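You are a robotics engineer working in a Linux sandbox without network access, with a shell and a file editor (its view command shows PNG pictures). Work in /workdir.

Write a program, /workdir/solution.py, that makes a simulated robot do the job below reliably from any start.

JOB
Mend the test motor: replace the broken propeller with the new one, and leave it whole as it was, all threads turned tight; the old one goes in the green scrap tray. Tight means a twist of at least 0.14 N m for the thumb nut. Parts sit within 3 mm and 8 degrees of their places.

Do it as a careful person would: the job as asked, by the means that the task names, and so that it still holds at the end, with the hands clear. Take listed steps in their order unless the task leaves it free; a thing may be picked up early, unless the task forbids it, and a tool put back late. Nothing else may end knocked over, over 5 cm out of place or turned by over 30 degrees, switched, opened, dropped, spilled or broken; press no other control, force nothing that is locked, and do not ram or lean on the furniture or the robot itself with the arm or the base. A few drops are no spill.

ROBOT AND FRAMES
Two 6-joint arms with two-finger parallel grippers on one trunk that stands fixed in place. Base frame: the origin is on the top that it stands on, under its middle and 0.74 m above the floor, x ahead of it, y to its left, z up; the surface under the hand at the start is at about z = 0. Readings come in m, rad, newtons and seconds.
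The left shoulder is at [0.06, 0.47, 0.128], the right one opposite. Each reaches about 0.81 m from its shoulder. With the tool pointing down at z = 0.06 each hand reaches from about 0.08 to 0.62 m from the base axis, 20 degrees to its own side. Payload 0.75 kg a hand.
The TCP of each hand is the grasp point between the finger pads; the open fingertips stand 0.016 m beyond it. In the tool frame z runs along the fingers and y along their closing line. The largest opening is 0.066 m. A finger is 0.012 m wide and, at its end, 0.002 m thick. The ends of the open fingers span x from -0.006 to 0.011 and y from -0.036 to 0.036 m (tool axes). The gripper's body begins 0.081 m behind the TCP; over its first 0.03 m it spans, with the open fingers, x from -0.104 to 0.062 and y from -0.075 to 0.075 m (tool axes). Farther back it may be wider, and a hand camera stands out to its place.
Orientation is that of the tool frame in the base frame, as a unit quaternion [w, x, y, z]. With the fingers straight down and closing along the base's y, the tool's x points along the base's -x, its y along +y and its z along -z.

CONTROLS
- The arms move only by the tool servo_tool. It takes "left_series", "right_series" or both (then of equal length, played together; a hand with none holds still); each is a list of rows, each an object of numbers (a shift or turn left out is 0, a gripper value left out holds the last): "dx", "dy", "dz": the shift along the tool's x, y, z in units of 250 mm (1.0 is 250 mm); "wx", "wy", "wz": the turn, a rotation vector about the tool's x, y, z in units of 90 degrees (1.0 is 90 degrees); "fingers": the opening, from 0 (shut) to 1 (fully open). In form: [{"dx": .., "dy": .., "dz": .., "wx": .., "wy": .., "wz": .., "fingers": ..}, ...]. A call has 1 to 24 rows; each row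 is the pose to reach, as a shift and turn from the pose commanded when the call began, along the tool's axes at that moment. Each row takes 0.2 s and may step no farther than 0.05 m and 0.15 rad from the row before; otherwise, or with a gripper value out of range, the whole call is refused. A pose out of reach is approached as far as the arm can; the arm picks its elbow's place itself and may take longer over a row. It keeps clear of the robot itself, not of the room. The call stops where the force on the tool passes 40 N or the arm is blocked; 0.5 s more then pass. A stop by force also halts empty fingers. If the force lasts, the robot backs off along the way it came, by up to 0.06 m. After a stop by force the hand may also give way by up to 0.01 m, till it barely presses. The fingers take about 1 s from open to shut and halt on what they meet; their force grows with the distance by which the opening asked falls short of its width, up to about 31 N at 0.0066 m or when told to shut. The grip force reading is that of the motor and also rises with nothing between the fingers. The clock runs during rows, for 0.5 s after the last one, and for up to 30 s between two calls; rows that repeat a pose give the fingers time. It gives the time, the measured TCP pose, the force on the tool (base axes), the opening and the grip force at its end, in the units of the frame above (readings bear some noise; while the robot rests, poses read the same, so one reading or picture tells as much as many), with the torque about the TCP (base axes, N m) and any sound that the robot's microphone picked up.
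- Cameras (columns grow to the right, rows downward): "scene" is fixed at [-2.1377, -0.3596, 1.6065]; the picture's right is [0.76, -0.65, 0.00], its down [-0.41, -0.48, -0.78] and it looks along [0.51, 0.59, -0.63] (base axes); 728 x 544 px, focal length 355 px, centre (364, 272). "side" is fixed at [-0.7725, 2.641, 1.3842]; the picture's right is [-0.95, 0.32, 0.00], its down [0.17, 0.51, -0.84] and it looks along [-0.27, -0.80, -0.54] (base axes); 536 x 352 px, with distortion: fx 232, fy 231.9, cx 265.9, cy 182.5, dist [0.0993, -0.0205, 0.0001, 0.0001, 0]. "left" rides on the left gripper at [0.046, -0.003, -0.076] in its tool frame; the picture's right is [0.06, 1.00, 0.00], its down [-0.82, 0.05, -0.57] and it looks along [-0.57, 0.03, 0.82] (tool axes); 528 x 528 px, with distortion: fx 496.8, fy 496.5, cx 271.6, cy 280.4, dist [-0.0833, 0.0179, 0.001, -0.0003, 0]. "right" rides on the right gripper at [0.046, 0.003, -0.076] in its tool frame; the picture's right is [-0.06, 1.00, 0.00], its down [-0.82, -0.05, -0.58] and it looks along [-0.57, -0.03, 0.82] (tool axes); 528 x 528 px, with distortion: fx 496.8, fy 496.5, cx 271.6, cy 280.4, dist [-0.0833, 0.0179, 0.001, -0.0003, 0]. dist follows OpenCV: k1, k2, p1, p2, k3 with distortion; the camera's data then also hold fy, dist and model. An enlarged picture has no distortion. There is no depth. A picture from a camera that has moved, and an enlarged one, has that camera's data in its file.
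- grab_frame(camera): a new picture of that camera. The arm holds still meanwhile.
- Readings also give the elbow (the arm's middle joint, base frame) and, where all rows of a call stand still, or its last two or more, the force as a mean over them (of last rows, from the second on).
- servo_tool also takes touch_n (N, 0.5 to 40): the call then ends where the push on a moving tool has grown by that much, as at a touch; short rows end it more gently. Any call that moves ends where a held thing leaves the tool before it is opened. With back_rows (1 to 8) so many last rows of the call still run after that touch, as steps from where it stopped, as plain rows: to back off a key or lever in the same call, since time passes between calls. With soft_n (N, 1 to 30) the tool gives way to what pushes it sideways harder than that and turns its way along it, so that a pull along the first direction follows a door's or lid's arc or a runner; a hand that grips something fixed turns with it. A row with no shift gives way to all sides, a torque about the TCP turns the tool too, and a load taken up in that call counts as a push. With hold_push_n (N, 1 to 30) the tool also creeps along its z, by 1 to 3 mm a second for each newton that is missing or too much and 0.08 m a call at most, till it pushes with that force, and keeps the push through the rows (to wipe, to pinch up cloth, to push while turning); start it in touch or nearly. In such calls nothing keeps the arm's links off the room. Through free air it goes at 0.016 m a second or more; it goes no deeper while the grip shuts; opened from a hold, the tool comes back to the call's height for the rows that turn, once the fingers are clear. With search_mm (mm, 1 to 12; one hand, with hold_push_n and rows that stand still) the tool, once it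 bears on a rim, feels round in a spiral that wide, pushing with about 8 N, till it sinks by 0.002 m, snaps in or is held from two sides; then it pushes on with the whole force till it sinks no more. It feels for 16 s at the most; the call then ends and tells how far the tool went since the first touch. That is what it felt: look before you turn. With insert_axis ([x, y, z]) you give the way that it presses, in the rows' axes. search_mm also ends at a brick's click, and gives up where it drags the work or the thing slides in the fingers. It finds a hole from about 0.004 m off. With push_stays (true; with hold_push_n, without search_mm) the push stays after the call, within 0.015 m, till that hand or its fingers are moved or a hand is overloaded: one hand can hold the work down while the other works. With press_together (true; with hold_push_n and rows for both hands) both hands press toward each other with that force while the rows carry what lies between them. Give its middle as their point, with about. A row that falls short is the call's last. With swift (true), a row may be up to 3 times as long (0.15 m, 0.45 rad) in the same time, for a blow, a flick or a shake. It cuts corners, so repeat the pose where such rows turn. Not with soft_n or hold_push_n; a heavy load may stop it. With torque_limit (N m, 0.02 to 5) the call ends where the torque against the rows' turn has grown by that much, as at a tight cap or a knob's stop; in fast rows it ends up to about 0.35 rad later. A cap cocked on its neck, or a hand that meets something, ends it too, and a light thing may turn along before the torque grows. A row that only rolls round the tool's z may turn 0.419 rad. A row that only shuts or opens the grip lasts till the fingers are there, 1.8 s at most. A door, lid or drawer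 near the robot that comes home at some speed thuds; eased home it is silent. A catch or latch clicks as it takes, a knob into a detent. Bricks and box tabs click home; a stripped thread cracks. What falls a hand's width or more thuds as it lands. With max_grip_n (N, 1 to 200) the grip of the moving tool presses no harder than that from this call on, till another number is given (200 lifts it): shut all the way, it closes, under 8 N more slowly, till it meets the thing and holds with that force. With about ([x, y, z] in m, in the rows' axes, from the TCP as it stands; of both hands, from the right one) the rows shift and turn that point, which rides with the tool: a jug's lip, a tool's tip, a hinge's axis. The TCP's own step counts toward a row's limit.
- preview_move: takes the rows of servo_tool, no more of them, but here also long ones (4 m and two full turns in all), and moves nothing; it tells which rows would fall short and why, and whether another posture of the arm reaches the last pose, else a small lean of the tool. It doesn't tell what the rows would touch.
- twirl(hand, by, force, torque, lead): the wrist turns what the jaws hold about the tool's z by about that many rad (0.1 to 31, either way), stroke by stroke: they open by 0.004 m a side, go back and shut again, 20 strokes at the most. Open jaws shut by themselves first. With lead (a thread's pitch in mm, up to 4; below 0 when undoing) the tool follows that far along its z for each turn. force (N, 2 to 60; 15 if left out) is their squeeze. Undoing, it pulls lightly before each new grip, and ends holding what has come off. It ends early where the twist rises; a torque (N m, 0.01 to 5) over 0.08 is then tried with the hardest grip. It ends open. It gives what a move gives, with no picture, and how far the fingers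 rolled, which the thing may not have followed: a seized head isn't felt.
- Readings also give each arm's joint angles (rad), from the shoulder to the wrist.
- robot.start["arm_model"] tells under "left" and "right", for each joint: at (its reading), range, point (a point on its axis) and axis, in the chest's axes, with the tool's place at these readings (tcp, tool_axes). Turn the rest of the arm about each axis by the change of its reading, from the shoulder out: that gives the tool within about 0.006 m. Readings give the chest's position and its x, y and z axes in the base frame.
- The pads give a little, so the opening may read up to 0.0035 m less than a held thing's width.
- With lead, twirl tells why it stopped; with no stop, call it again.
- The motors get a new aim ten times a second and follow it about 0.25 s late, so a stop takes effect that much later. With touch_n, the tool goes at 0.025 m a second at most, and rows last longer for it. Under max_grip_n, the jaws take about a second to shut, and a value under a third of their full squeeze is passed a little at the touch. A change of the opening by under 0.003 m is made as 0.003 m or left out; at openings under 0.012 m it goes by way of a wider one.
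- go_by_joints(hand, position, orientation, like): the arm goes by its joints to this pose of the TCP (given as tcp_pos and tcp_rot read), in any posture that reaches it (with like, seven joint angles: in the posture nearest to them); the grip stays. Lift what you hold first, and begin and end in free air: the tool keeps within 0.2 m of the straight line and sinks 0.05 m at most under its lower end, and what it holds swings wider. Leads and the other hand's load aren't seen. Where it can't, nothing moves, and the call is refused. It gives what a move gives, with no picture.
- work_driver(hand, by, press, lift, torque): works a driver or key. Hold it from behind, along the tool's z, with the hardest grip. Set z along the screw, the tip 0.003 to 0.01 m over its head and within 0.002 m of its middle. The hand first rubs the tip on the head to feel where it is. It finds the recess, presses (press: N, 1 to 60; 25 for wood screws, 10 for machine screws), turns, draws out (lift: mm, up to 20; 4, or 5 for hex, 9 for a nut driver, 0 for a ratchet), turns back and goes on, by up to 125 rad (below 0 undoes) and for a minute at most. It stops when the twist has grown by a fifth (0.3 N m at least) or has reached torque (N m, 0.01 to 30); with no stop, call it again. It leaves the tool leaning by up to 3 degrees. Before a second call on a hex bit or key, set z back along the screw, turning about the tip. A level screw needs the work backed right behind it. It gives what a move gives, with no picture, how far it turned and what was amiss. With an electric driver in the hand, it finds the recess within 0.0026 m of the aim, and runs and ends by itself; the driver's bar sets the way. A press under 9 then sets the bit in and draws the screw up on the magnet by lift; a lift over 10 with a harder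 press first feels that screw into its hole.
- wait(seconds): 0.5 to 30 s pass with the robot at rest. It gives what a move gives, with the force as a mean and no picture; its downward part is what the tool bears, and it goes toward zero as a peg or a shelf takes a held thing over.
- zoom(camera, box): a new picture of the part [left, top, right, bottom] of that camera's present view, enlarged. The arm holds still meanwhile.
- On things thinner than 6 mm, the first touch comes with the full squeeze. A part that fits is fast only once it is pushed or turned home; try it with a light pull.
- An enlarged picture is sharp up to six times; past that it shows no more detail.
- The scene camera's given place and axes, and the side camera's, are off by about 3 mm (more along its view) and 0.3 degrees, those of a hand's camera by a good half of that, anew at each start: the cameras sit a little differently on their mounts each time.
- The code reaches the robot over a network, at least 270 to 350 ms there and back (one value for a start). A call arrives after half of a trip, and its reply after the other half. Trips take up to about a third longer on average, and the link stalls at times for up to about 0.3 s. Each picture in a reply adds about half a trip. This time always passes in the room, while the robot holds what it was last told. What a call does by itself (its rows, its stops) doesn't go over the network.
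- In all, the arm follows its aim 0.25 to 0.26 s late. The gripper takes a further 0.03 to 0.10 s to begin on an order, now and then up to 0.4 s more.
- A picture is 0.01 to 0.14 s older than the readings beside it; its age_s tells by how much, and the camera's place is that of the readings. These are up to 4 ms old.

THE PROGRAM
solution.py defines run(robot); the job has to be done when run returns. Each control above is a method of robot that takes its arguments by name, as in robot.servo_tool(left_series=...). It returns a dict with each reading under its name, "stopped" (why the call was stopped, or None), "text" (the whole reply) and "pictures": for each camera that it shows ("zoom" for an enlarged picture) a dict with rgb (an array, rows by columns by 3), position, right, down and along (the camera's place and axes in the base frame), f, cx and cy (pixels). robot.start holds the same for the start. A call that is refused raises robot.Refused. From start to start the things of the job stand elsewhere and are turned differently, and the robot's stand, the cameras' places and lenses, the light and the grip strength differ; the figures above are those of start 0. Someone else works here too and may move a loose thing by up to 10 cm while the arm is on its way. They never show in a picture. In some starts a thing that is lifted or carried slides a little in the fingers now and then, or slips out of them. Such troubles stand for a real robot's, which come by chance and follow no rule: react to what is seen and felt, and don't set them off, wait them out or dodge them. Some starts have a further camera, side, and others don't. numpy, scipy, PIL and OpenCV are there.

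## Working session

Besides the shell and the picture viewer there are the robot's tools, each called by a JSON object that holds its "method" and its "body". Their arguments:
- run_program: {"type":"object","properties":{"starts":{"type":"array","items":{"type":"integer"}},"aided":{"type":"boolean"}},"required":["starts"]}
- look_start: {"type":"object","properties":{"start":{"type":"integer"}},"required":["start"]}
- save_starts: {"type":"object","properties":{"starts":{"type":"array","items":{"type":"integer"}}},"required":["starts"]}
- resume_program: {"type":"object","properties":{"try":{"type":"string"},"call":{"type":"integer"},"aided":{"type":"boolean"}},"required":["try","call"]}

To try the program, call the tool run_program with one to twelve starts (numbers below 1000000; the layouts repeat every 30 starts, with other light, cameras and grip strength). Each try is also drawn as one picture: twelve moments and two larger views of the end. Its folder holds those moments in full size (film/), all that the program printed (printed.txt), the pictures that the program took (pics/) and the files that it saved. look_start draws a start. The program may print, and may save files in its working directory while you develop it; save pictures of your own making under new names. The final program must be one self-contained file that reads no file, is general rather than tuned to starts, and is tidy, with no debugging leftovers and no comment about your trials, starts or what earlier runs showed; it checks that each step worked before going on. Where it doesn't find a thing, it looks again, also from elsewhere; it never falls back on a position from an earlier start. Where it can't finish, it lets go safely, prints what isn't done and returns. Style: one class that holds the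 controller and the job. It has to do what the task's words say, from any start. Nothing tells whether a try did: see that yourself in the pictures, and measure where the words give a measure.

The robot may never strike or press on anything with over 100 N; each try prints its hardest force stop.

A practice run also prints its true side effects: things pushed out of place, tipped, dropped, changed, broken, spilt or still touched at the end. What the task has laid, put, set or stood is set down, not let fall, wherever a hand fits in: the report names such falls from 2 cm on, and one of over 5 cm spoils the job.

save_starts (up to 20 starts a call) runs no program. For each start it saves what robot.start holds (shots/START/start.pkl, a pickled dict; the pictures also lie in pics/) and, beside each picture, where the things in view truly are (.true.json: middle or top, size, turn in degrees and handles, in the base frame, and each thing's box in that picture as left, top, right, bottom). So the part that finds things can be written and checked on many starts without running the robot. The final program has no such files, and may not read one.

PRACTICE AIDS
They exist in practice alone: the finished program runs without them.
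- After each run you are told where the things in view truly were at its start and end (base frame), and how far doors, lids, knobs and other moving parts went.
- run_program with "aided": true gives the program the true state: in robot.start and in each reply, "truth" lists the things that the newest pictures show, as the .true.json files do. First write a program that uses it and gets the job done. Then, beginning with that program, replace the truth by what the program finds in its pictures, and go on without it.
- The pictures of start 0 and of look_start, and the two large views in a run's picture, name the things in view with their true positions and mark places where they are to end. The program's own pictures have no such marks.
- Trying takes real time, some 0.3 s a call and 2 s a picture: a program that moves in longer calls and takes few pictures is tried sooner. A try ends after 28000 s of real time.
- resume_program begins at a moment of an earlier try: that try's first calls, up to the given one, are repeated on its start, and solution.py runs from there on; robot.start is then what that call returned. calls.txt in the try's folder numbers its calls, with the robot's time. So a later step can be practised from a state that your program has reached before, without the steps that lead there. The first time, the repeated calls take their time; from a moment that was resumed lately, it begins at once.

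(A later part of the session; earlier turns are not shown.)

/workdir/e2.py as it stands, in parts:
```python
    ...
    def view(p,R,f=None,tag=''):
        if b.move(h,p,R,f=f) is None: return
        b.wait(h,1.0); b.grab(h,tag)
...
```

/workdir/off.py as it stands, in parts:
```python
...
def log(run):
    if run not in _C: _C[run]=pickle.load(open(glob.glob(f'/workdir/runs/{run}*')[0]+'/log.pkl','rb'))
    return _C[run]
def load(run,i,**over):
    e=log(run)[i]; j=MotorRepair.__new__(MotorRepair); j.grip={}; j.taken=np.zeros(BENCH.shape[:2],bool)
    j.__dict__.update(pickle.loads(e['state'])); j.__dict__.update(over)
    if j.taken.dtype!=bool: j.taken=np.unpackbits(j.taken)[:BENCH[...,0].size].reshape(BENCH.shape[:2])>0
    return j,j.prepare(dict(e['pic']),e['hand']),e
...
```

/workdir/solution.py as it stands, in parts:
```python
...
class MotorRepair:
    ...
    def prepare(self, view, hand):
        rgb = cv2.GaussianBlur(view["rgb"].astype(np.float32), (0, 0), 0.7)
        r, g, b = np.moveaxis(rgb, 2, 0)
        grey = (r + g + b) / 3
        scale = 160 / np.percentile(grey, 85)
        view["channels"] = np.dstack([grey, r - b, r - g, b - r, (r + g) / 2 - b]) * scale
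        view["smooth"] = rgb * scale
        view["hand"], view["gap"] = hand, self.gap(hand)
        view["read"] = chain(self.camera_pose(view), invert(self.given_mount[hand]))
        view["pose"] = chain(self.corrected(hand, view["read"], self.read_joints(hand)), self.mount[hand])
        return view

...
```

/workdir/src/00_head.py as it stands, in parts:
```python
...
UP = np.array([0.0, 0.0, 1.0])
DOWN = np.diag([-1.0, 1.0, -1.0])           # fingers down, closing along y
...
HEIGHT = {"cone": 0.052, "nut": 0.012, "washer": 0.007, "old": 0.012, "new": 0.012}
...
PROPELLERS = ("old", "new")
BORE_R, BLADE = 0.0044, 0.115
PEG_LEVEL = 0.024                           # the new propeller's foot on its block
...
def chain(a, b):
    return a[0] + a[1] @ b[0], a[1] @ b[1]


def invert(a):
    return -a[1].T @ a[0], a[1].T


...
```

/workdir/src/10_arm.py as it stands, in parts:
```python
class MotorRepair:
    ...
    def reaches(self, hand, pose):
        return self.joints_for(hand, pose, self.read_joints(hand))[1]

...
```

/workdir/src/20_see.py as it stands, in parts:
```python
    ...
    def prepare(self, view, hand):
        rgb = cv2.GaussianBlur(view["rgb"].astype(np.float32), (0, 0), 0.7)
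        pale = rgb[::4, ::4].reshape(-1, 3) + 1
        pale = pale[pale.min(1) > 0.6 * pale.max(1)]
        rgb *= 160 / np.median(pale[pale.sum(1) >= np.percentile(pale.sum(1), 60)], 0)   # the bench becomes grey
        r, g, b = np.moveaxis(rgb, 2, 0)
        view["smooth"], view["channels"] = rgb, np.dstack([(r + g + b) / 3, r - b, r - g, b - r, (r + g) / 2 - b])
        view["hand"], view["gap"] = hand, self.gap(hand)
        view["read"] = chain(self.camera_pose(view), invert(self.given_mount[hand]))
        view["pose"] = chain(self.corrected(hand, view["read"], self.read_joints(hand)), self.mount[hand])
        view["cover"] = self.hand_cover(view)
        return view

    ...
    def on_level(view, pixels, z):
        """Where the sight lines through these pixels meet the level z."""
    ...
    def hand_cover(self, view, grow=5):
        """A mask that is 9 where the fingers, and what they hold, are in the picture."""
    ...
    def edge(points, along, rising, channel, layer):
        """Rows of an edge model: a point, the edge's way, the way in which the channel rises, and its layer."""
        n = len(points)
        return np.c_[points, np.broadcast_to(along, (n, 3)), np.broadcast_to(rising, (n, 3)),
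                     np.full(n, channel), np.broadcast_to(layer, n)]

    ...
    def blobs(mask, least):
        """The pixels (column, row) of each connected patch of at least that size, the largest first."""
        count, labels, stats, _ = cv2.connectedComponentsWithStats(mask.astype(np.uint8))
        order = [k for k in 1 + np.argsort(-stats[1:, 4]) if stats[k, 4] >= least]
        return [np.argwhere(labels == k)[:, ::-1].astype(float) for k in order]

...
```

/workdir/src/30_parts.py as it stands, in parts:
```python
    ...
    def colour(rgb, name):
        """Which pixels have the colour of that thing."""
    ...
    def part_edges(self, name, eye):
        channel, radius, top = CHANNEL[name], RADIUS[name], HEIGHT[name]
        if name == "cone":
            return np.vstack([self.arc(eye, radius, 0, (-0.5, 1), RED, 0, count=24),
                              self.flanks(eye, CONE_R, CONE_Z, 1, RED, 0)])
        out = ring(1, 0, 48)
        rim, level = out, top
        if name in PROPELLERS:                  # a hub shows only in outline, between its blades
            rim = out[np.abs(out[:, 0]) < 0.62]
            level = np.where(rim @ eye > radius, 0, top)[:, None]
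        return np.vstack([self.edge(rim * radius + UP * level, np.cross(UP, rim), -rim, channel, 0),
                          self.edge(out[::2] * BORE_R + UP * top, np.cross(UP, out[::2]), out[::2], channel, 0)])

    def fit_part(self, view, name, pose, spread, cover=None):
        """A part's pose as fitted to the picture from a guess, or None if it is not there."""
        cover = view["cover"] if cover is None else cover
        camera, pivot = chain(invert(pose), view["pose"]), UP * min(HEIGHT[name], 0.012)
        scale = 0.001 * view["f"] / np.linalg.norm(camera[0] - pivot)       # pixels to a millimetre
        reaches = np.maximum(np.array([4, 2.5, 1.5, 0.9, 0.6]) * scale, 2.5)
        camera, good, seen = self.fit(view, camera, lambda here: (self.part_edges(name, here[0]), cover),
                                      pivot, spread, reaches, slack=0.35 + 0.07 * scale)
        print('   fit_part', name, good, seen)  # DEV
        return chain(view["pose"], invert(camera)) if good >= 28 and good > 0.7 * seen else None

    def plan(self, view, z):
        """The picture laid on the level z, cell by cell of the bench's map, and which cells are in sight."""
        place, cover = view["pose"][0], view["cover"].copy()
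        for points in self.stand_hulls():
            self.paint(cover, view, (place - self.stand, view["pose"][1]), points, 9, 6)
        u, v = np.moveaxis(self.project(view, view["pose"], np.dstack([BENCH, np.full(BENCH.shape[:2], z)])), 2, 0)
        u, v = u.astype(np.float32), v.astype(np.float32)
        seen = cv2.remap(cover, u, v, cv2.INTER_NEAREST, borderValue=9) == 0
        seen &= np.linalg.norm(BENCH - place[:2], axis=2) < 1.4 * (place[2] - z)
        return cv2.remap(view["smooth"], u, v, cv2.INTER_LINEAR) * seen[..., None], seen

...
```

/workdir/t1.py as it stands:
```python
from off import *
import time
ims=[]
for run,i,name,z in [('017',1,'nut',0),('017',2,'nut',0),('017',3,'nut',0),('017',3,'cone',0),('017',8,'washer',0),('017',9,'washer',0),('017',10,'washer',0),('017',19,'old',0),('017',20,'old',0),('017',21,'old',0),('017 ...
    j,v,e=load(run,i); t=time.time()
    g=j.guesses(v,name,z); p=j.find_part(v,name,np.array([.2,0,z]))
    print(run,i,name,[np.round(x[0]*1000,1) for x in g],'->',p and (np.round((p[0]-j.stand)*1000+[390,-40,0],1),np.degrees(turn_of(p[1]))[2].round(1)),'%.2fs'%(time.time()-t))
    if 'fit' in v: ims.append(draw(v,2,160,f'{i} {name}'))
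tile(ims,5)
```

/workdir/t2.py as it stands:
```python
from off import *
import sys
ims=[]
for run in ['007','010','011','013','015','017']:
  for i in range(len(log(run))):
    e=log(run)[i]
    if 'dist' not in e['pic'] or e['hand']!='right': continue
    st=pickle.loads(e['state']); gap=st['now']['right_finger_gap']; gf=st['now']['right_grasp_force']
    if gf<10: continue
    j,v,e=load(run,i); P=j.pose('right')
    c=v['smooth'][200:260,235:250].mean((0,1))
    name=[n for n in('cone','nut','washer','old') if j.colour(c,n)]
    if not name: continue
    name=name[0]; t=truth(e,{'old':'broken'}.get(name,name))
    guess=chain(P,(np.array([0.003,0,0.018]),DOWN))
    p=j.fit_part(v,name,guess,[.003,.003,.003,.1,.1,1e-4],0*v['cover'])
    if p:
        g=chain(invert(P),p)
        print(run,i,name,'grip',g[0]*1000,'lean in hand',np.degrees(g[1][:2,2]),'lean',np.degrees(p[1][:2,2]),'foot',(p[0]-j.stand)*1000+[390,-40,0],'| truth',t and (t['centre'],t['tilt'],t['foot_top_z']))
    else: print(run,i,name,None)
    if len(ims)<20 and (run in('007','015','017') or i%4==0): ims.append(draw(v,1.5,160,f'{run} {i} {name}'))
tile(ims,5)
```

View /workdir/v/a.png

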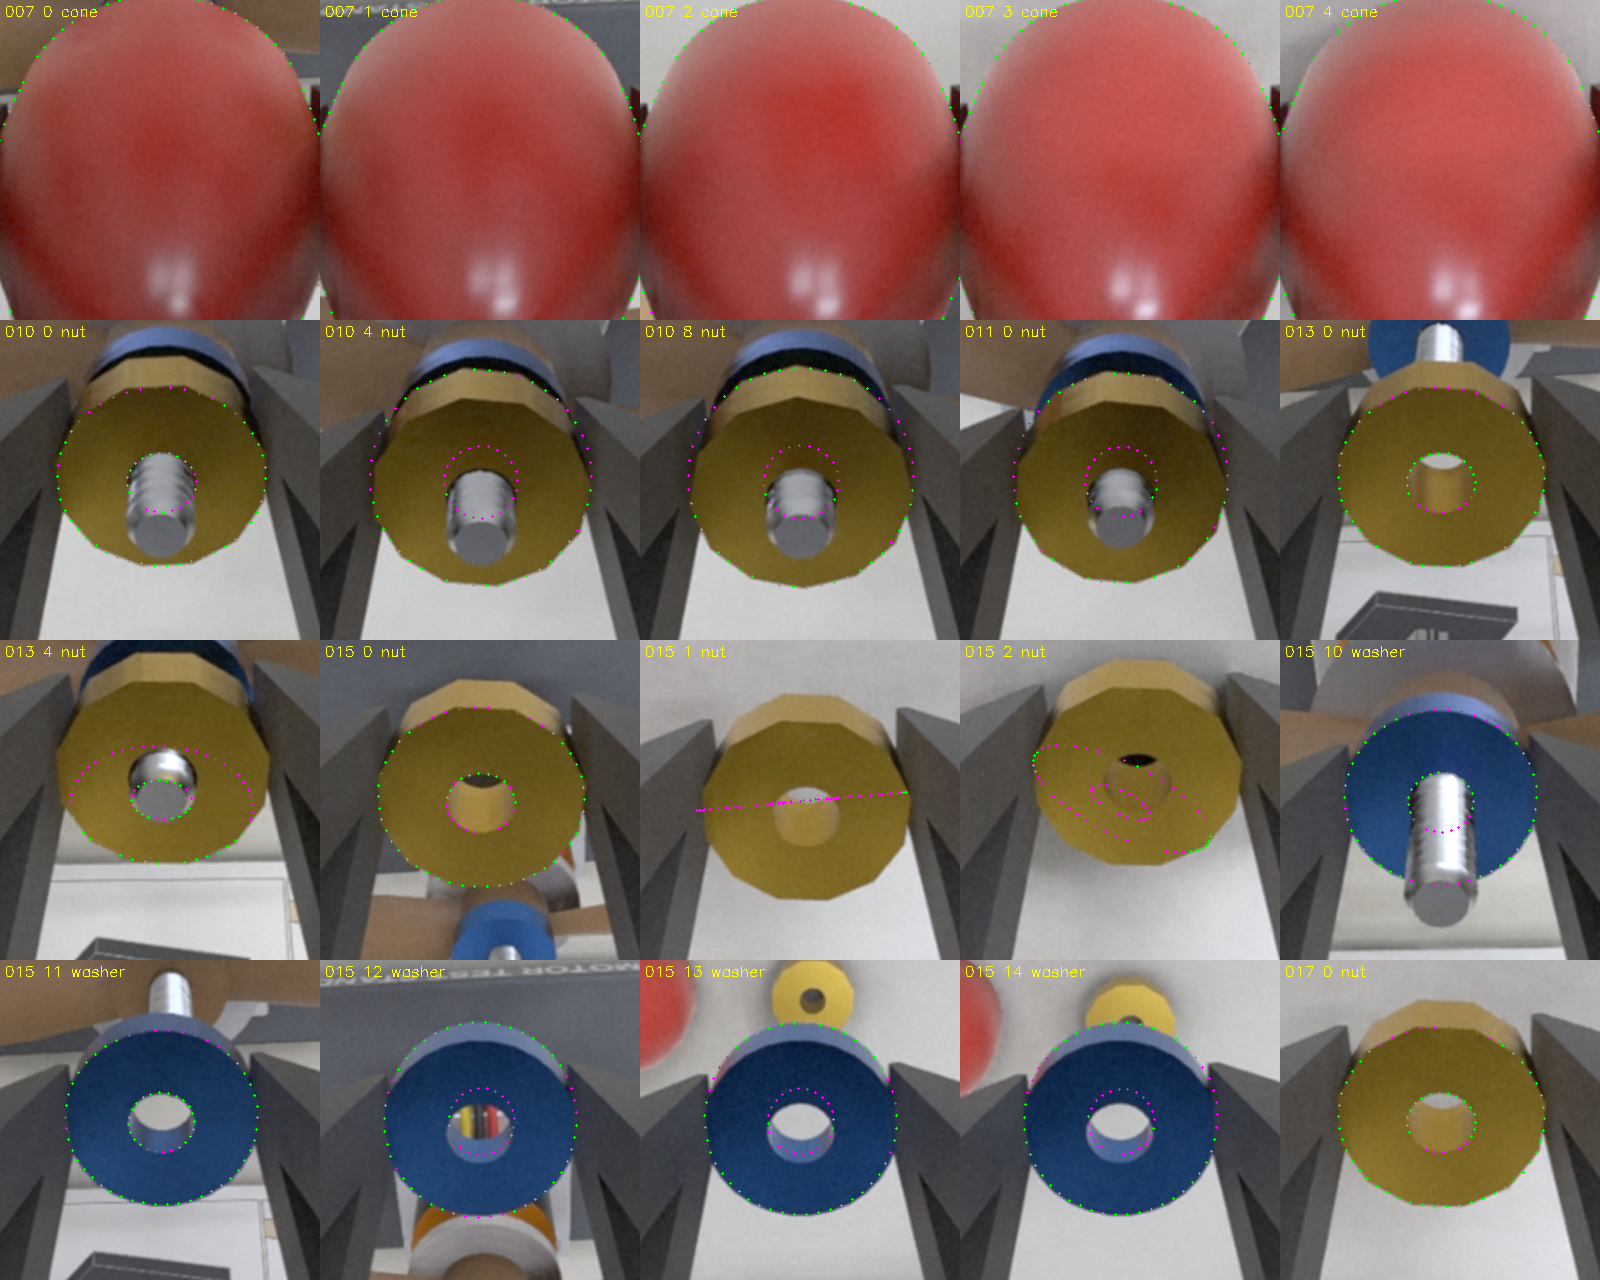

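```bash
cd /workdir; python3 - <<'E'
s=open('src/20_see.py').read()
s=s.replace('''        view["smooth"], view["channels"] = rgb, np.dstack([(r + g + b) / 3, r - b, r - g, b - r, (r + g) / 2 - b])
''','''        view["smooth"] = rgb
        view["channels"] = np.dstack([(r + g + b) / 3, r - b, r - g,
                                      60 * np.log((b + 6) / (r + 6)), 70 * np.log((g + 6) / (b + 6))])
''')
open('src/20_see.py','w').write(s)
s=open('src/30_parts.py').read()
s=s.replace('''        rim, level = out, top
        if name in PROPELLERS:                  # a hub shows only in outline, between its blades
            rim = out[np.abs(out[:, 0]) < 0.62]
            level = np.where(rim @ eye > radius, 0, top)[:, None]
        return np.vstack([self.edge(rim * radius + UP * level, np.cross(UP, rim), -rim, channel, 0),
                          self.edge(out[::2] * BORE_R + UP * top, np.cross(UP, out[::2]), out[::2], channel, 0)])''','''        rim, wall = out, out[out @ eye > 2 * radius]
        if name in PROPELLERS:                  # a hub shows only in outline, between its blades
            rim, wall = (a[np.abs(a[:, 0]) < 0.62] for a in (out[out @ eye < 2 * radius], wall))
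        circles = ((rim, radius, top, -1), (wall, radius, NECK * (name == "nut"), -1), (out[::2], BORE_R, top, 1))
        return np.vstack([self.edge(a * r + UP * z, np.cross(UP, a), sign * a, channel, 0) for a, r, z, sign in circles])''')
s=s.replace("np.array([4, 2.5, 1.5, 0.9, 0.6])","np.array([2.5, 1.8, 1.2, 0.8, 0.5])")
s=s.replace('''    def plan(self''','''    def fit_grip(self, view):
        """Measure how the held part sits in the fingers; False if it is not clearly seen."""
        hand = view["hand"]
        name, tool = self.held[hand], chain(view["pose"], invert(self.mount[hand]))
        guess, none = chain(tool, self.grip[hand]), np.zeros_like(view["cover"])
        guesses = [guess]
        if name in ("nut", "washer"):
            for blob in self.blobs(self.colour(view["smooth"], name), 5000)[:1]:
                middle = self.on_level(view, blob.mean(0), guess[0][2] + 0.7 * HEIGHT[name])[0]
                guesses.insert(0, (np.r_[middle[:2], guess[0][2]], guess[1]))
        guesses += [(guess[0] + tool[1][:, 0] * x, guess[1]) for x in (-0.003, 0.003, -0.006, 0.006)]
        for guess in guesses:
            pose = self.fit_part(view, name, guess, [0.002, 0.002, 0.002, 0.05, 0.05, 1e-4], none)
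            if pose:
                self.grip[hand] = chain(invert(tool), pose)
                view["cover"] = self.hand_cover(view)
                return True
        return False

    def plan(self''')
open('src/30_parts.py','w').write(s)
h=open('src/00_head.py').read()
h=h.replace('BORE_R, BLADE = 0.0044, 0.115','BORE_R, BLADE, NECK = 0.0044, 0.115, 0.003')
open('src/00_head.py','w').write(h)
t=open('t2.py').read()
t=t.replace('''    guess=chain(P,(np.array([0.003,0,0.018]),DOWN))
    p=j.fit_part(v,name,guess,[.003,.003,.003,.1,.1,1e-4],0*v['cover'])
''','''    j.held['right']=name; j.grip['right']=(np.array([0.003,0,0.018]),DOWN)
    p=chain(P,j.grip['right']) if j.fit_grip(v) else None
''')
open('t2.py','w').write(t)
E
python3 t1.py | awk '/fit_part/{f=f" "$3"/"$4;next}{print f,$0;f=""}'; python3 t2.py | awk '/fit_part/{f=f" "$3"/"$4;next}{print f,$0;f=""}' | cut -c1-220
```

```text
 84/88 017 1 nut [array([193. , -21.1,   0. ])] -> (array([198.3, -18.6,  -0.5]), np.float64(0.0)) 0.21s
 85/87 017 2 nut [array([193. , -21.6,   0. ])] -> (array([198.5, -19. ,  -1.6]), np.float64(0.0)) 0.17s
 64/88 017 3 nut [array([191.9, -21.8,   0. ])] -> (array([198.4, -19.4,  -5. ]), np.float64(0.0)) 0.18s
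 52/52 017 3 cone [array([ 185.4, -100.1,    0. ])] -> (array([ 192.9, -100.3,   -1.5]), np.float64(0.0)) 0.17s
 85/86 017 8 washer [array([233.6, -29.8,   0. ])] -> (array([239.4, -27.4,  -0.4]), np.float64(0.0)) 0.17s
 83/87 017 9 washer [array([233.6, -29.7,   0. ])] -> (array([239.4, -27.2,  -1.6]), np.float64(0.0)) 0.15s
 80/87 017 10 washer [array([233.3, -30.1,   0. ])] -> (array([240. , -27.5,  -6.9]), np.float64(0.0)) 0.15s
 45/46 017 19 old [array([217.5,  67. ,   0. ])] -> (array([224.8,  69.3,  -0.5]), np.float64(1.6)) 0.25s
 46/46 017 20 old [array([217.5,  67. ,   0. ])] -> (array([224.6,  69.1,  -0.6]), np.float64(1.3)) 0.25s
 32/46 017 21 old [array([217.5,  67. ,   0. ])] -> None 0.23s
 82/92 017 21 washer [array([231. , -31.1,   0. ])] -> (array([238.1, -30.1,  -5.8]), np.float64(0.0)) 0.16s
 42/46 017 22 new [array([ 256.5, -227. ,   24. ])] -> (array([ 263.8, -224.1,   21.4]), np.float64(34.4)) 0.18s
 40/46 017 24 old [array([216.,  70.,   0.])] -> (array([223. ,  72.4,   1.3]), np.float64(0.7)) 0.19s
 40/46 017 25 old [array([217.5,  68.5,   0. ])] -> (array([223.5,  70.6,   1.8]), np.float64(0.9)) 0.17s
 62/64 007 0 cone grip [-0.12 -0.23 18.96] lean in hand [ 0.77 -0.47] lean [-0.99 -0.44] foot [390.83 -39.5  169.04] | truth ([0.391, -0.04, 0.195], 1, [0.169, 0.221])
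 62/64 007 1 cone grip [-0.11 -0.23 19.11] lean in hand [ 0.62 -0.34] lean [-0.9  -0.48] foot [307.88 -38.2  174.94] | truth ([0.307, -0.039, 0.2], 1, [0.174, 0.226])
 62/64 007 2 cone grip [-0.11 -0.25 18.99] lean in hand [ 0.82 -0.36] lean [-1.19 -0.52] foot [191.22 -99.84 171.81] | truth ([0.19, -0.1, 0.197], 1, [0.171, 0.223])
 64/64 007 3 cone grip [-0.14 -0.24 19.15] lean in hand [ 0.57 -0.36] lean [-1.03 -0.79] foot [195.3  -97.57  22.37] | truth ([0.193, -0.097, 0.048], 1, [0.022, 0.074])
 63/64 007 4 cone grip [-0.07 -0.3  19.02] lean in hand [0.2  0.02] lean [-0.67 -0.47] foot [195.23 -98.24  -0.05] | truth ([0.193, -0.098, 0.026], 1, [0.0, 0.052])
 78/88 010 0 nut grip [ 0.04 -0.31 15.34] lean in hand [-2.77 -0.05] lean [-3.1  -0.61] foot [390.12 -38.56 134.18] | truth ([0.39, -0.04, 0.139], 0, [0.133, 0.145])
 76/88 010 1 nut grip [ 0.53 -0.05 14.11] lean in hand [-2.18 -0.11] lean [-0.56 -1.57] foot [389.12 -38.19 133.91] | truth ([0.39, -0.04, 0.139], 0, [0.133, 0.145])
 77/88 010 2 nut grip [ 0.56 -0.08 13.69] lean in hand [-3.41 -0.87] lean [-3.76  0.05] foot [390.41 -38.41 135.34] | truth ([0.39, -0.04, 0.14], 0, [0.134, 0.146])
 29/46 28/46 16/46 27/46 11/46 010 3 old None
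 76/88 010 4 nut grip [ 2.91 -0.18 14.07] lean in hand [-3.68 -0.66] lean [-3.56  0.29] foot [390.   -38.46 136.21] | truth ([0.39, -0.04, 0.141], 0, [0.135, 0.147])
 77/88 010 5 nut grip [ 1.1  -0.1  14.96] lean in hand [-2.81 -1.23] lean [-1.74 -2.06] foot [389.13 -38.25 135.95] | truth ([0.39, -0.04, 0.141], 0, [0.135, 0.147])
 72/88 010 6 nut grip [ 1.15 -0.25 15.06] lean in hand [-2.52 -0.82] lean [-2.87  0.38] foot [389.91 -38.59 136.86] | truth ([0.39, -0.04, 0.142], 0, [0.136, 0.148])
 76/87 010 7 nut grip [ 2.13 -0.19 12.28] lean in hand [-2.5  -1.08] lean [-1.47 -1.48] foot [389.14 -38.33 136.8 ] | truth ([0.39, -0.04, 0.142], 0, [0.136, 0.148])
 74/88 010 8 nut grip [ 2.08 -0.16 12.24] lean in hand [-2.67 -0.57] lean [-2.52  0.65] foot [389.92 -38.77 137.75] | truth ([0.39, -0.04, 0.143], 0, [0.137, 0.149])
 80/88 011 0 nut grip [ 1.05 -0.26 17.03] lean in hand [-2.68 -0.06] lean [-2.18 -0.36] foot [389.57 -38.48 138.86] | truth ([0.39, -0.04, 0.144], 0, [0.138, 0.15])
 74/88 011 1 nut grip [ 0.18 -0.26 15.09] lean in hand [-3.01 -0.14] lean [-2.34 -0.07] foot [388.78 -38.62 140.19] | truth ([0.39, -0.04, 0.146], 0, [0.14, 0.152])
 84/87 011 2 nut grip [-1.08 -0.26 18.08] lean in hand [-0.65 -0.86] lean [-1.44  0.6 ] foot [388.69 -39.35 152.63] | truth ([0.389, -0.04, 0.159], 1, [0.153, 0.165])
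 87/87 013 0 nut grip [-1.32 -0.31 18.21] lean in hand [ 0.15 -1.06] lean [-0.11 -0.16] foot [390.03 -39.49 167.95] | truth ([0.391, -0.039, 0.174], 1, [0.168, 0.181])
 75/87 013 1 nut grip [ 0.19 -0.62 14.4 ] lean in hand [-1.97  2.65] lean [ 1.9  -0.36] foot [388.8  -39.54 141.75] | truth ([0.39, -0.04, 0.146], 0, [0.14, 0.152])
 74/88 013 2 nut grip [-0.02 -0.36 14.73] lean in hand [-2.17  0.5 ] lean [1.9  0.58] foot [388.83 -39.68 141.08] | truth ([0.39, -0.04, 0.146], 0, [0.14, 0.152])
 73/86 013 3 nut grip [-0.47 -0.38 14.29] lean in hand [2.16 0.88] lean [-2.    0.45] foot [389.22 -39.37 141.84] | truth ([0.39, -0.04, 0.147], 5, [0.139, 0.154])
 73/87 013 4 nut grip [-0.19 -0.13 14.58] lean in hand [-1.05 -1.42] lean [ 2.06 -0.03] foot [388.97 -39.73 140.78] | truth ([0.39, -0.04, 0.146], 0, [0.14, 0.152])
 74/88 013 5 nut grip [ 0.13 -0.51 13.99] lean in hand [-3.04  1.84] lean [2.22 0.12] foot [388.86 -39.76 141.25] | truth ([0.39, -0.04, 0.146], 0, [0.14, 0.152])
 72/88 013 6 nut grip [-0.23 -0.2  13.89] lean in hand [-1.22 -0.75] lean [1.93 0.78] foot [388.98 -39.87 140.94] | truth ([0.39, -0.04, 0.146], 0, [0.14, 0.152])
 85/87 015 0 nut grip [-0.46 -0.16 17.11] lean in hand [-1.3  -1.29] lean [ 0.61 -1.54] foot [311.78 -39.83 176.65] | truth ([0.313, -0.04, 0.18], 2, [0.174, 0.187])
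 86/87 015 1 nut grip [-1.62 -0.38 18.59] lean in hand [ 0.64 -0.4 ] lean [-1.07 -0.22] foot [198.22 -41.17  16.6 ] | truth ([0.197, -0.04, 0.023], 1, [0.017, 0.03])
 83/88 015 2 nut grip [-1.35 -0.36 18.23] lean in hand [-0.41 -0.39] lean [-0.01 -0.2 ] foot [198.53 -38.97  -0.46] | truth ([0.197, -0.038, 0.006], 0, [0.0, 0.012])
 73/87 015 10 washer grip [ 0.95 -0.22 19.62] lean in hand [-0.1  -0.22] lean [1.28 0.17] foot [390.3  -40.32 124.85] | truth ([0.39, -0.04, 0.129], 0, [0.125, 0.132])
 84/87 015 11 washer grip [ 0.82 -0.27 19.63] lean in hand [ 0.4  -0.21] lean [ 0.05 -0.37] foot [388.93 -42.41 179.04] | truth ([0.39, -0.042, 0.183], 1, [0.179, 0.187])
 85/87 015 12 washer grip [ 1.19 -0.2  19.01] lean in hand [-0.35 -0.41] lean [ 0.25 -0.67] foot [308.21 -35.71 173.19] | truth ([0.31, -0.037, 0.176], 1, [0.172, 0.18])
 87/87 015 13 washer grip [ 0.68 -0.27 20.05] lean in hand [ 0.3  -0.19] lean [-0.97 -0.05] foot [166.1  -39.64 154.39] | truth ([0.166, -0.039, 0.158], 2, [0.154, 0.162])
 86/87 015 14 washer grip [ 0.73 -0.27 19.98] lean in hand [ 0.23 -0.29] lean [-1.1  -1.04] foot [166.2  -40.58 128.37] | truth ([0.166, -0.04, 0.132], 3, [0.128, 0.136])
 86/87 017 0 nut grip [-1.65 -0.35 18.58] lean in hand [ 0.76 -0.67] lean [-1.29 -0.82] foot [197.48 -21.59  15.79] | truth ([0.196, -0.021, 0.022], 1, [0.016, 0.029])
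 74/88 017 5 washer grip [ 2.96 -0.28 18.28] lean in hand [-1.4   0.13] lean [ 1.3  -0.29] foot [389.8  -39.43 125.66] | truth ([0.39, -0.04, 0.129], 0, [0.125, 0.132])
 84/87 017 6 washer grip [ 2.99 -0.35 18.09] lean in hand [-1.13  0.79] lean [ 0.89 -0.03] foot [388.62 -41.07 171.28] | truth ([0.389, -0.041, 0.174], 1, [0.171, 0.178])
 86/86 017 7 washer grip [ 2.5  -0.38 18.87] lean in hand [0.13 0.51] lean [0.   0.51] foot [238.36 -30.03  17.02] | truth ([0.237, -0.029, 0.02], 0, [0.017, 0.024])
 45/46 017 16 old grip [ 2.28 -0.22 17.96] lean in hand [ 0.26 -0.64] lean [-0.39 -0.68] foot [387.87 -41.48 170.49] | truth ([0.389, -0.035, 0.176], 0, [0.169, 0.183])
 44/46 017 17 old grip [ 2.42 -0.24 17.84] lean in hand [-0.   -0.36] lean [-1.09 -0.27] foot [310.78 -33.79 172.44] | truth ([0.311, -0.028, 0.178], 1, [0.171, 0.184])
 46/46 017 18 old grip [ 2.41 -0.25 17.85] lean in hand [ 0.14 -0.47] lean [-0.33 -1.09] foot [224.26  70.33  20.7 ] | truth ([0.218, 0.072, 0.027], 2, [0.019, 0.035])
```

View /workdir/v/a.png

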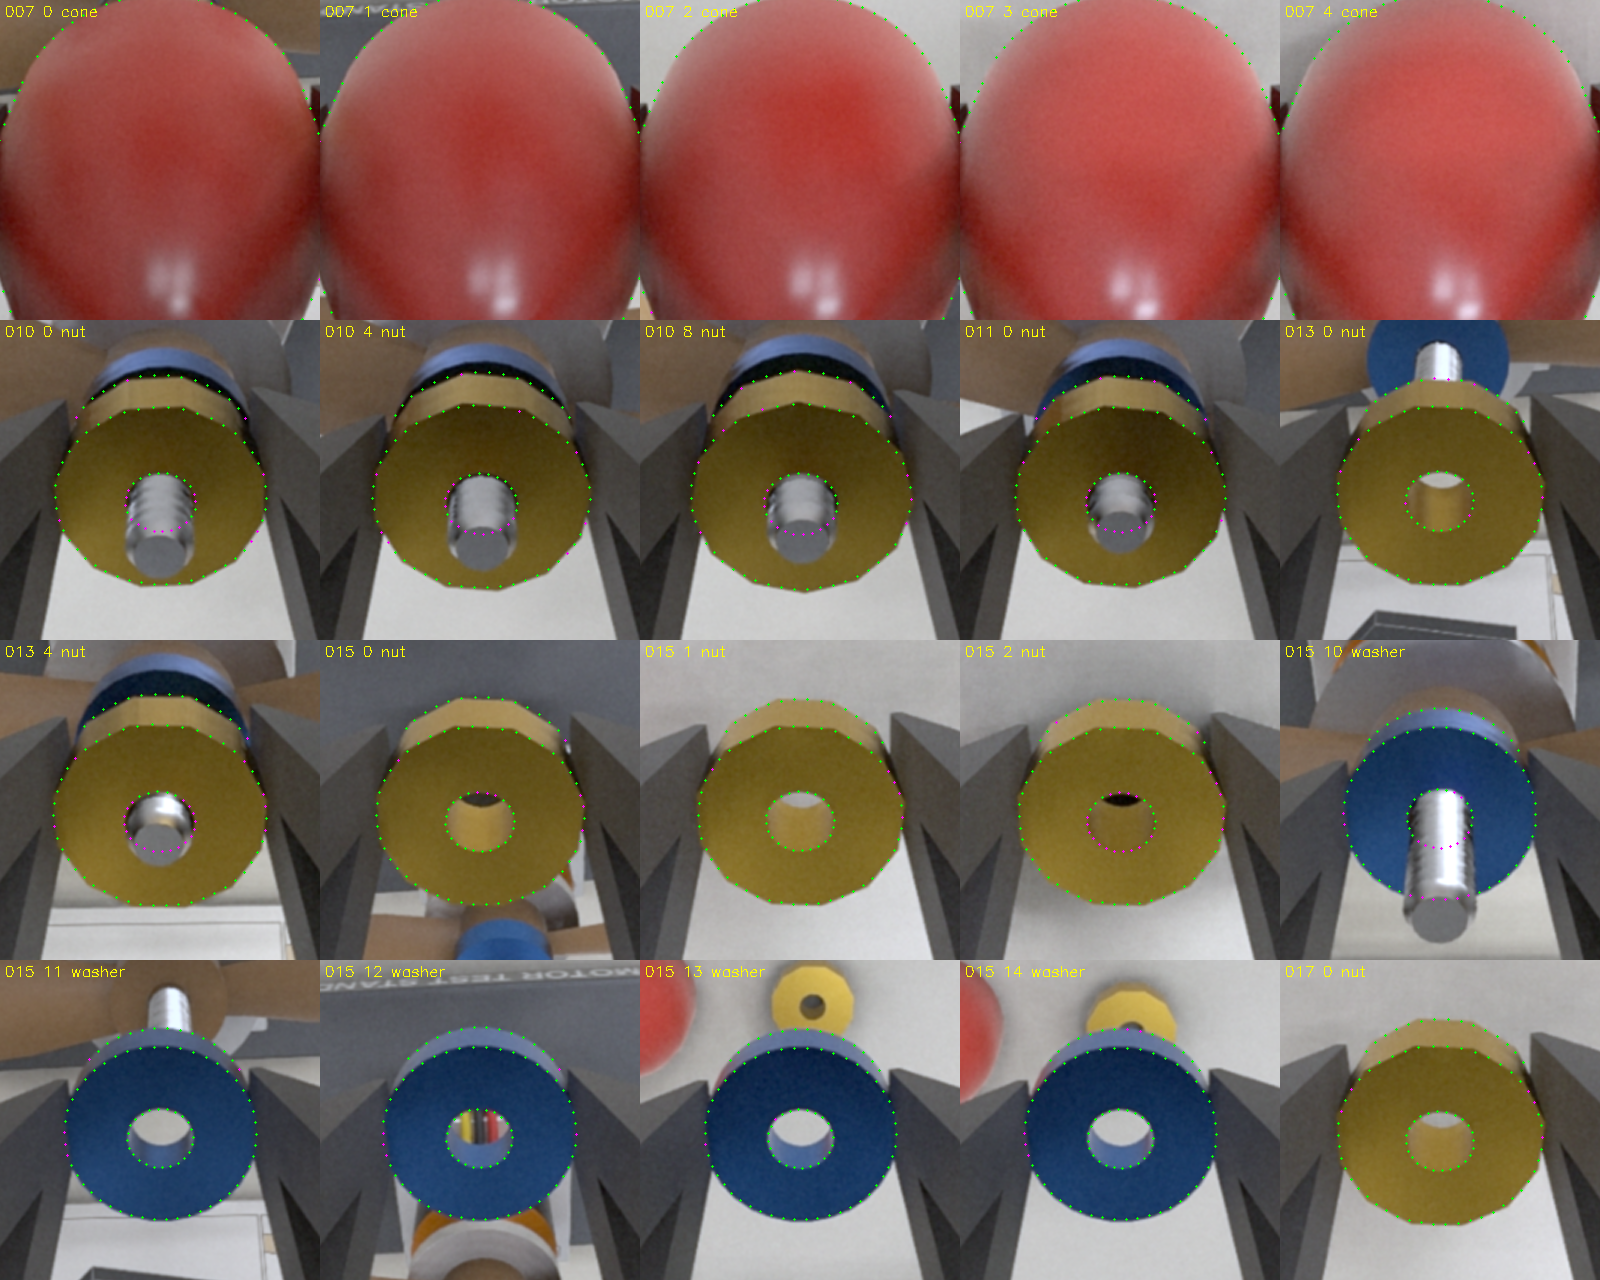

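```bash
cd /workdir; df -h . | tail -1; du -sh runs; ls runs/017_start0 runs/017_start0/pics | head -40; python3 - <<'E'
import json,glob
for s in (1,3,16,27):
    T={}
    for f in glob.glob(f'shots/{s}/pics/*.true.json'):
        for t in json.load(open(f))['things']: T[t['name']]=t
    print(s,[(n,t.get('centre') or t.get('top'),t.get('foot_top_z')) for n,t in T.items() if (t.get('centre') or t.get('top'))[1]>0])
E
cat > t3.py <<'E'
from off import *
j,v,e=load('017',3)
for h in('right','left'):
  j.error[h]*=0; j.rest[h]*=0
  for z in (0.018,0.19,0.24):
    print(h,z)
    for x in np.arange(0.48,0.09,-0.03):
        print('%.2f '%x+''.join('#' if j.reaches(h,(np.array([x,y,z]),DOWN)) else '.' for y in np.arange(0.3,-0.55,-0.02)))
E
python3 t3.py
```

```text
/dev/vda        252G  1.8G   80G   3% /
231M	runs
runs/017_start0:
calls.txt
film
film.png
log.pkl
pics
printed.txt
solution.py
state_i.pkl
state_j.pkl
state_k.pkl
state_l.pkl
state_m.pkl

runs/017_start0/pics:
163_right.json
163_right.png
166_right.json
166_right.png
170_right.json
170_right.png
172_right.json
172_right.png
174_right.json
174_right.png
177_right.json
177_right.png
182_right.json
182_right.png
184_right.json
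184_right.png
188_right.json
188_right.png
191_right.json
191_right.png
193_right.json
193_right.png
195_right.json
195_right.png
198_right.json
1 [('radio bay', [0.37, 0.47, 0.041], [0.0, 0.083]), ('clamp bar', [0.21, 0.39, 0.022], [0.018, 0.026]), ('small parts board', [0.21, 0.472, 0.012], [0.0, 0.024]), ('standard servo', [0.41, 0.685, 0.022], [0.0, 0.045]), ('receiver pack', [0.27, 0.26, 0.015], [0.0, 0.029]), ('radio receiver', [0.39, 0.26, 0.01], [0.0, 0.02])]
3 [('scrap', [0.3, 0.14, 0.004], None), ('radio bay', [0.37, 0.52, 0.041], [0.0, 0.083]), ('radio receiver', [0.39, 0.31, 0.01], [0.0, 0.02]), ('receiver pack', [0.27, 0.31, 0.015], [0.0, 0.029]), ('small parts board', [0.21, 0.522, 0.012], [0.0, 0.024]), ('standard servo', [0.23, 0.735, 0.022], [0.0, 0.045])]
16 [('radio bay', [0.42, 0.47, 0.041], [0.0, 0.083]), ('small parts board', [0.26, 0.472, 0.012], [0.0, 0.024]), ('standard servo', [0.28, 0.685, 0.022], [0.0, 0.045])]
27 [('scrap', [0.3, 0.14, 0.004], None), ('radio bay', [0.37, 0.52, 0.041], [0.0, 0.083]), ('radio receiver', [0.39, 0.31, 0.01], [0.0, 0.02]), ('clamp bar', [0.21, 0.44, 0.022], [0.018, 0.026]), ('receiver pack', [0.27, 0.31, 0.015], [0.0, 0.029]), ('small parts board', [0.21, 0.523, 0.012], [0.0, 0.024]), ('standard servo', [0.32, 0.735, 0.022], [0.0, 0.045])]
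right 0.018
0.48 ..................#########################
0.45 ................###########################
0.42 ...............############################
0.39 ..............#############################
0.36 .............##############################
0.33 ............###############################
0.30 ............###############################
0.27 ...........################################
0.24 ..........#################################
0.21 ...........################################
0.18 ................###########################
0.15 ......................#####################
0.12 ............................###############
0.09 .................................##########
right 0.19
0.48 ......................#####################
0.45 ....................#######################
0.42 ..................#########################
0.39 .................##########################
0.36 ................###########################
0.33 ...............############################
0.30 ..............#############################
0.27 ..............#############################
0.24 .............##############################
0.21 .............##############################
0.18 ................###########################
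0.15 ......................#####################
0.12 ............................###############
0.09 .................................##########
right 0.24
0.48 ........................###################
0.45 ......................#####################
0.42 ....................#######################
0.39 ...................########################
0.36 ..................#########################
0.33 .................##########################
0.30 ................###########################
0.27 ...............############################
0.24 ...............############################
0.21 ..............#############################
0.18 ................###########################
0.15 ......................#####################
0.12 ............................###############
0.09 .................................##########
left 0.018
0.48 #############..............................
0.45 ###############............................
0.42 ################...........................
0.39 #################..........................
0.36 ##################.........................
0.33 ###################........................
0.30 ###################........................
0.27 ####################.......................
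0.24 #####################......................
0.21 ####################.......................
0.18 ##############.............................
0.15 #########..................................
0.12 ###........................................
0.09 ...........................................
left 0.19
0.48 #########..................................
0.45 ###########................................
0.42 #############..............................
0.39 ##############.............................
0.36 ###############............................
0.33 ################...........................
0.30 #################..........................
0.27 #################..........................
0.24 ##################.........................
0.21 ##################.........................
0.18 ##############.............................
0.15 #########..................................
0.12 ###........................................
0.09 ...........................................
left 0.24
0.48 #######....................................
0.45 #########..................................
0.42 ###########................................
0.39 ############...............................
0.36 #############..............................
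0.33 ##############.............................
0.30 ###############............................
0.27 ################...........................
0.24 ################...........................
0.21 #################..........................
0.18 ##############.............................
0.15 #########..................................
0.12 ###........................................
0.09 ...........................................
```

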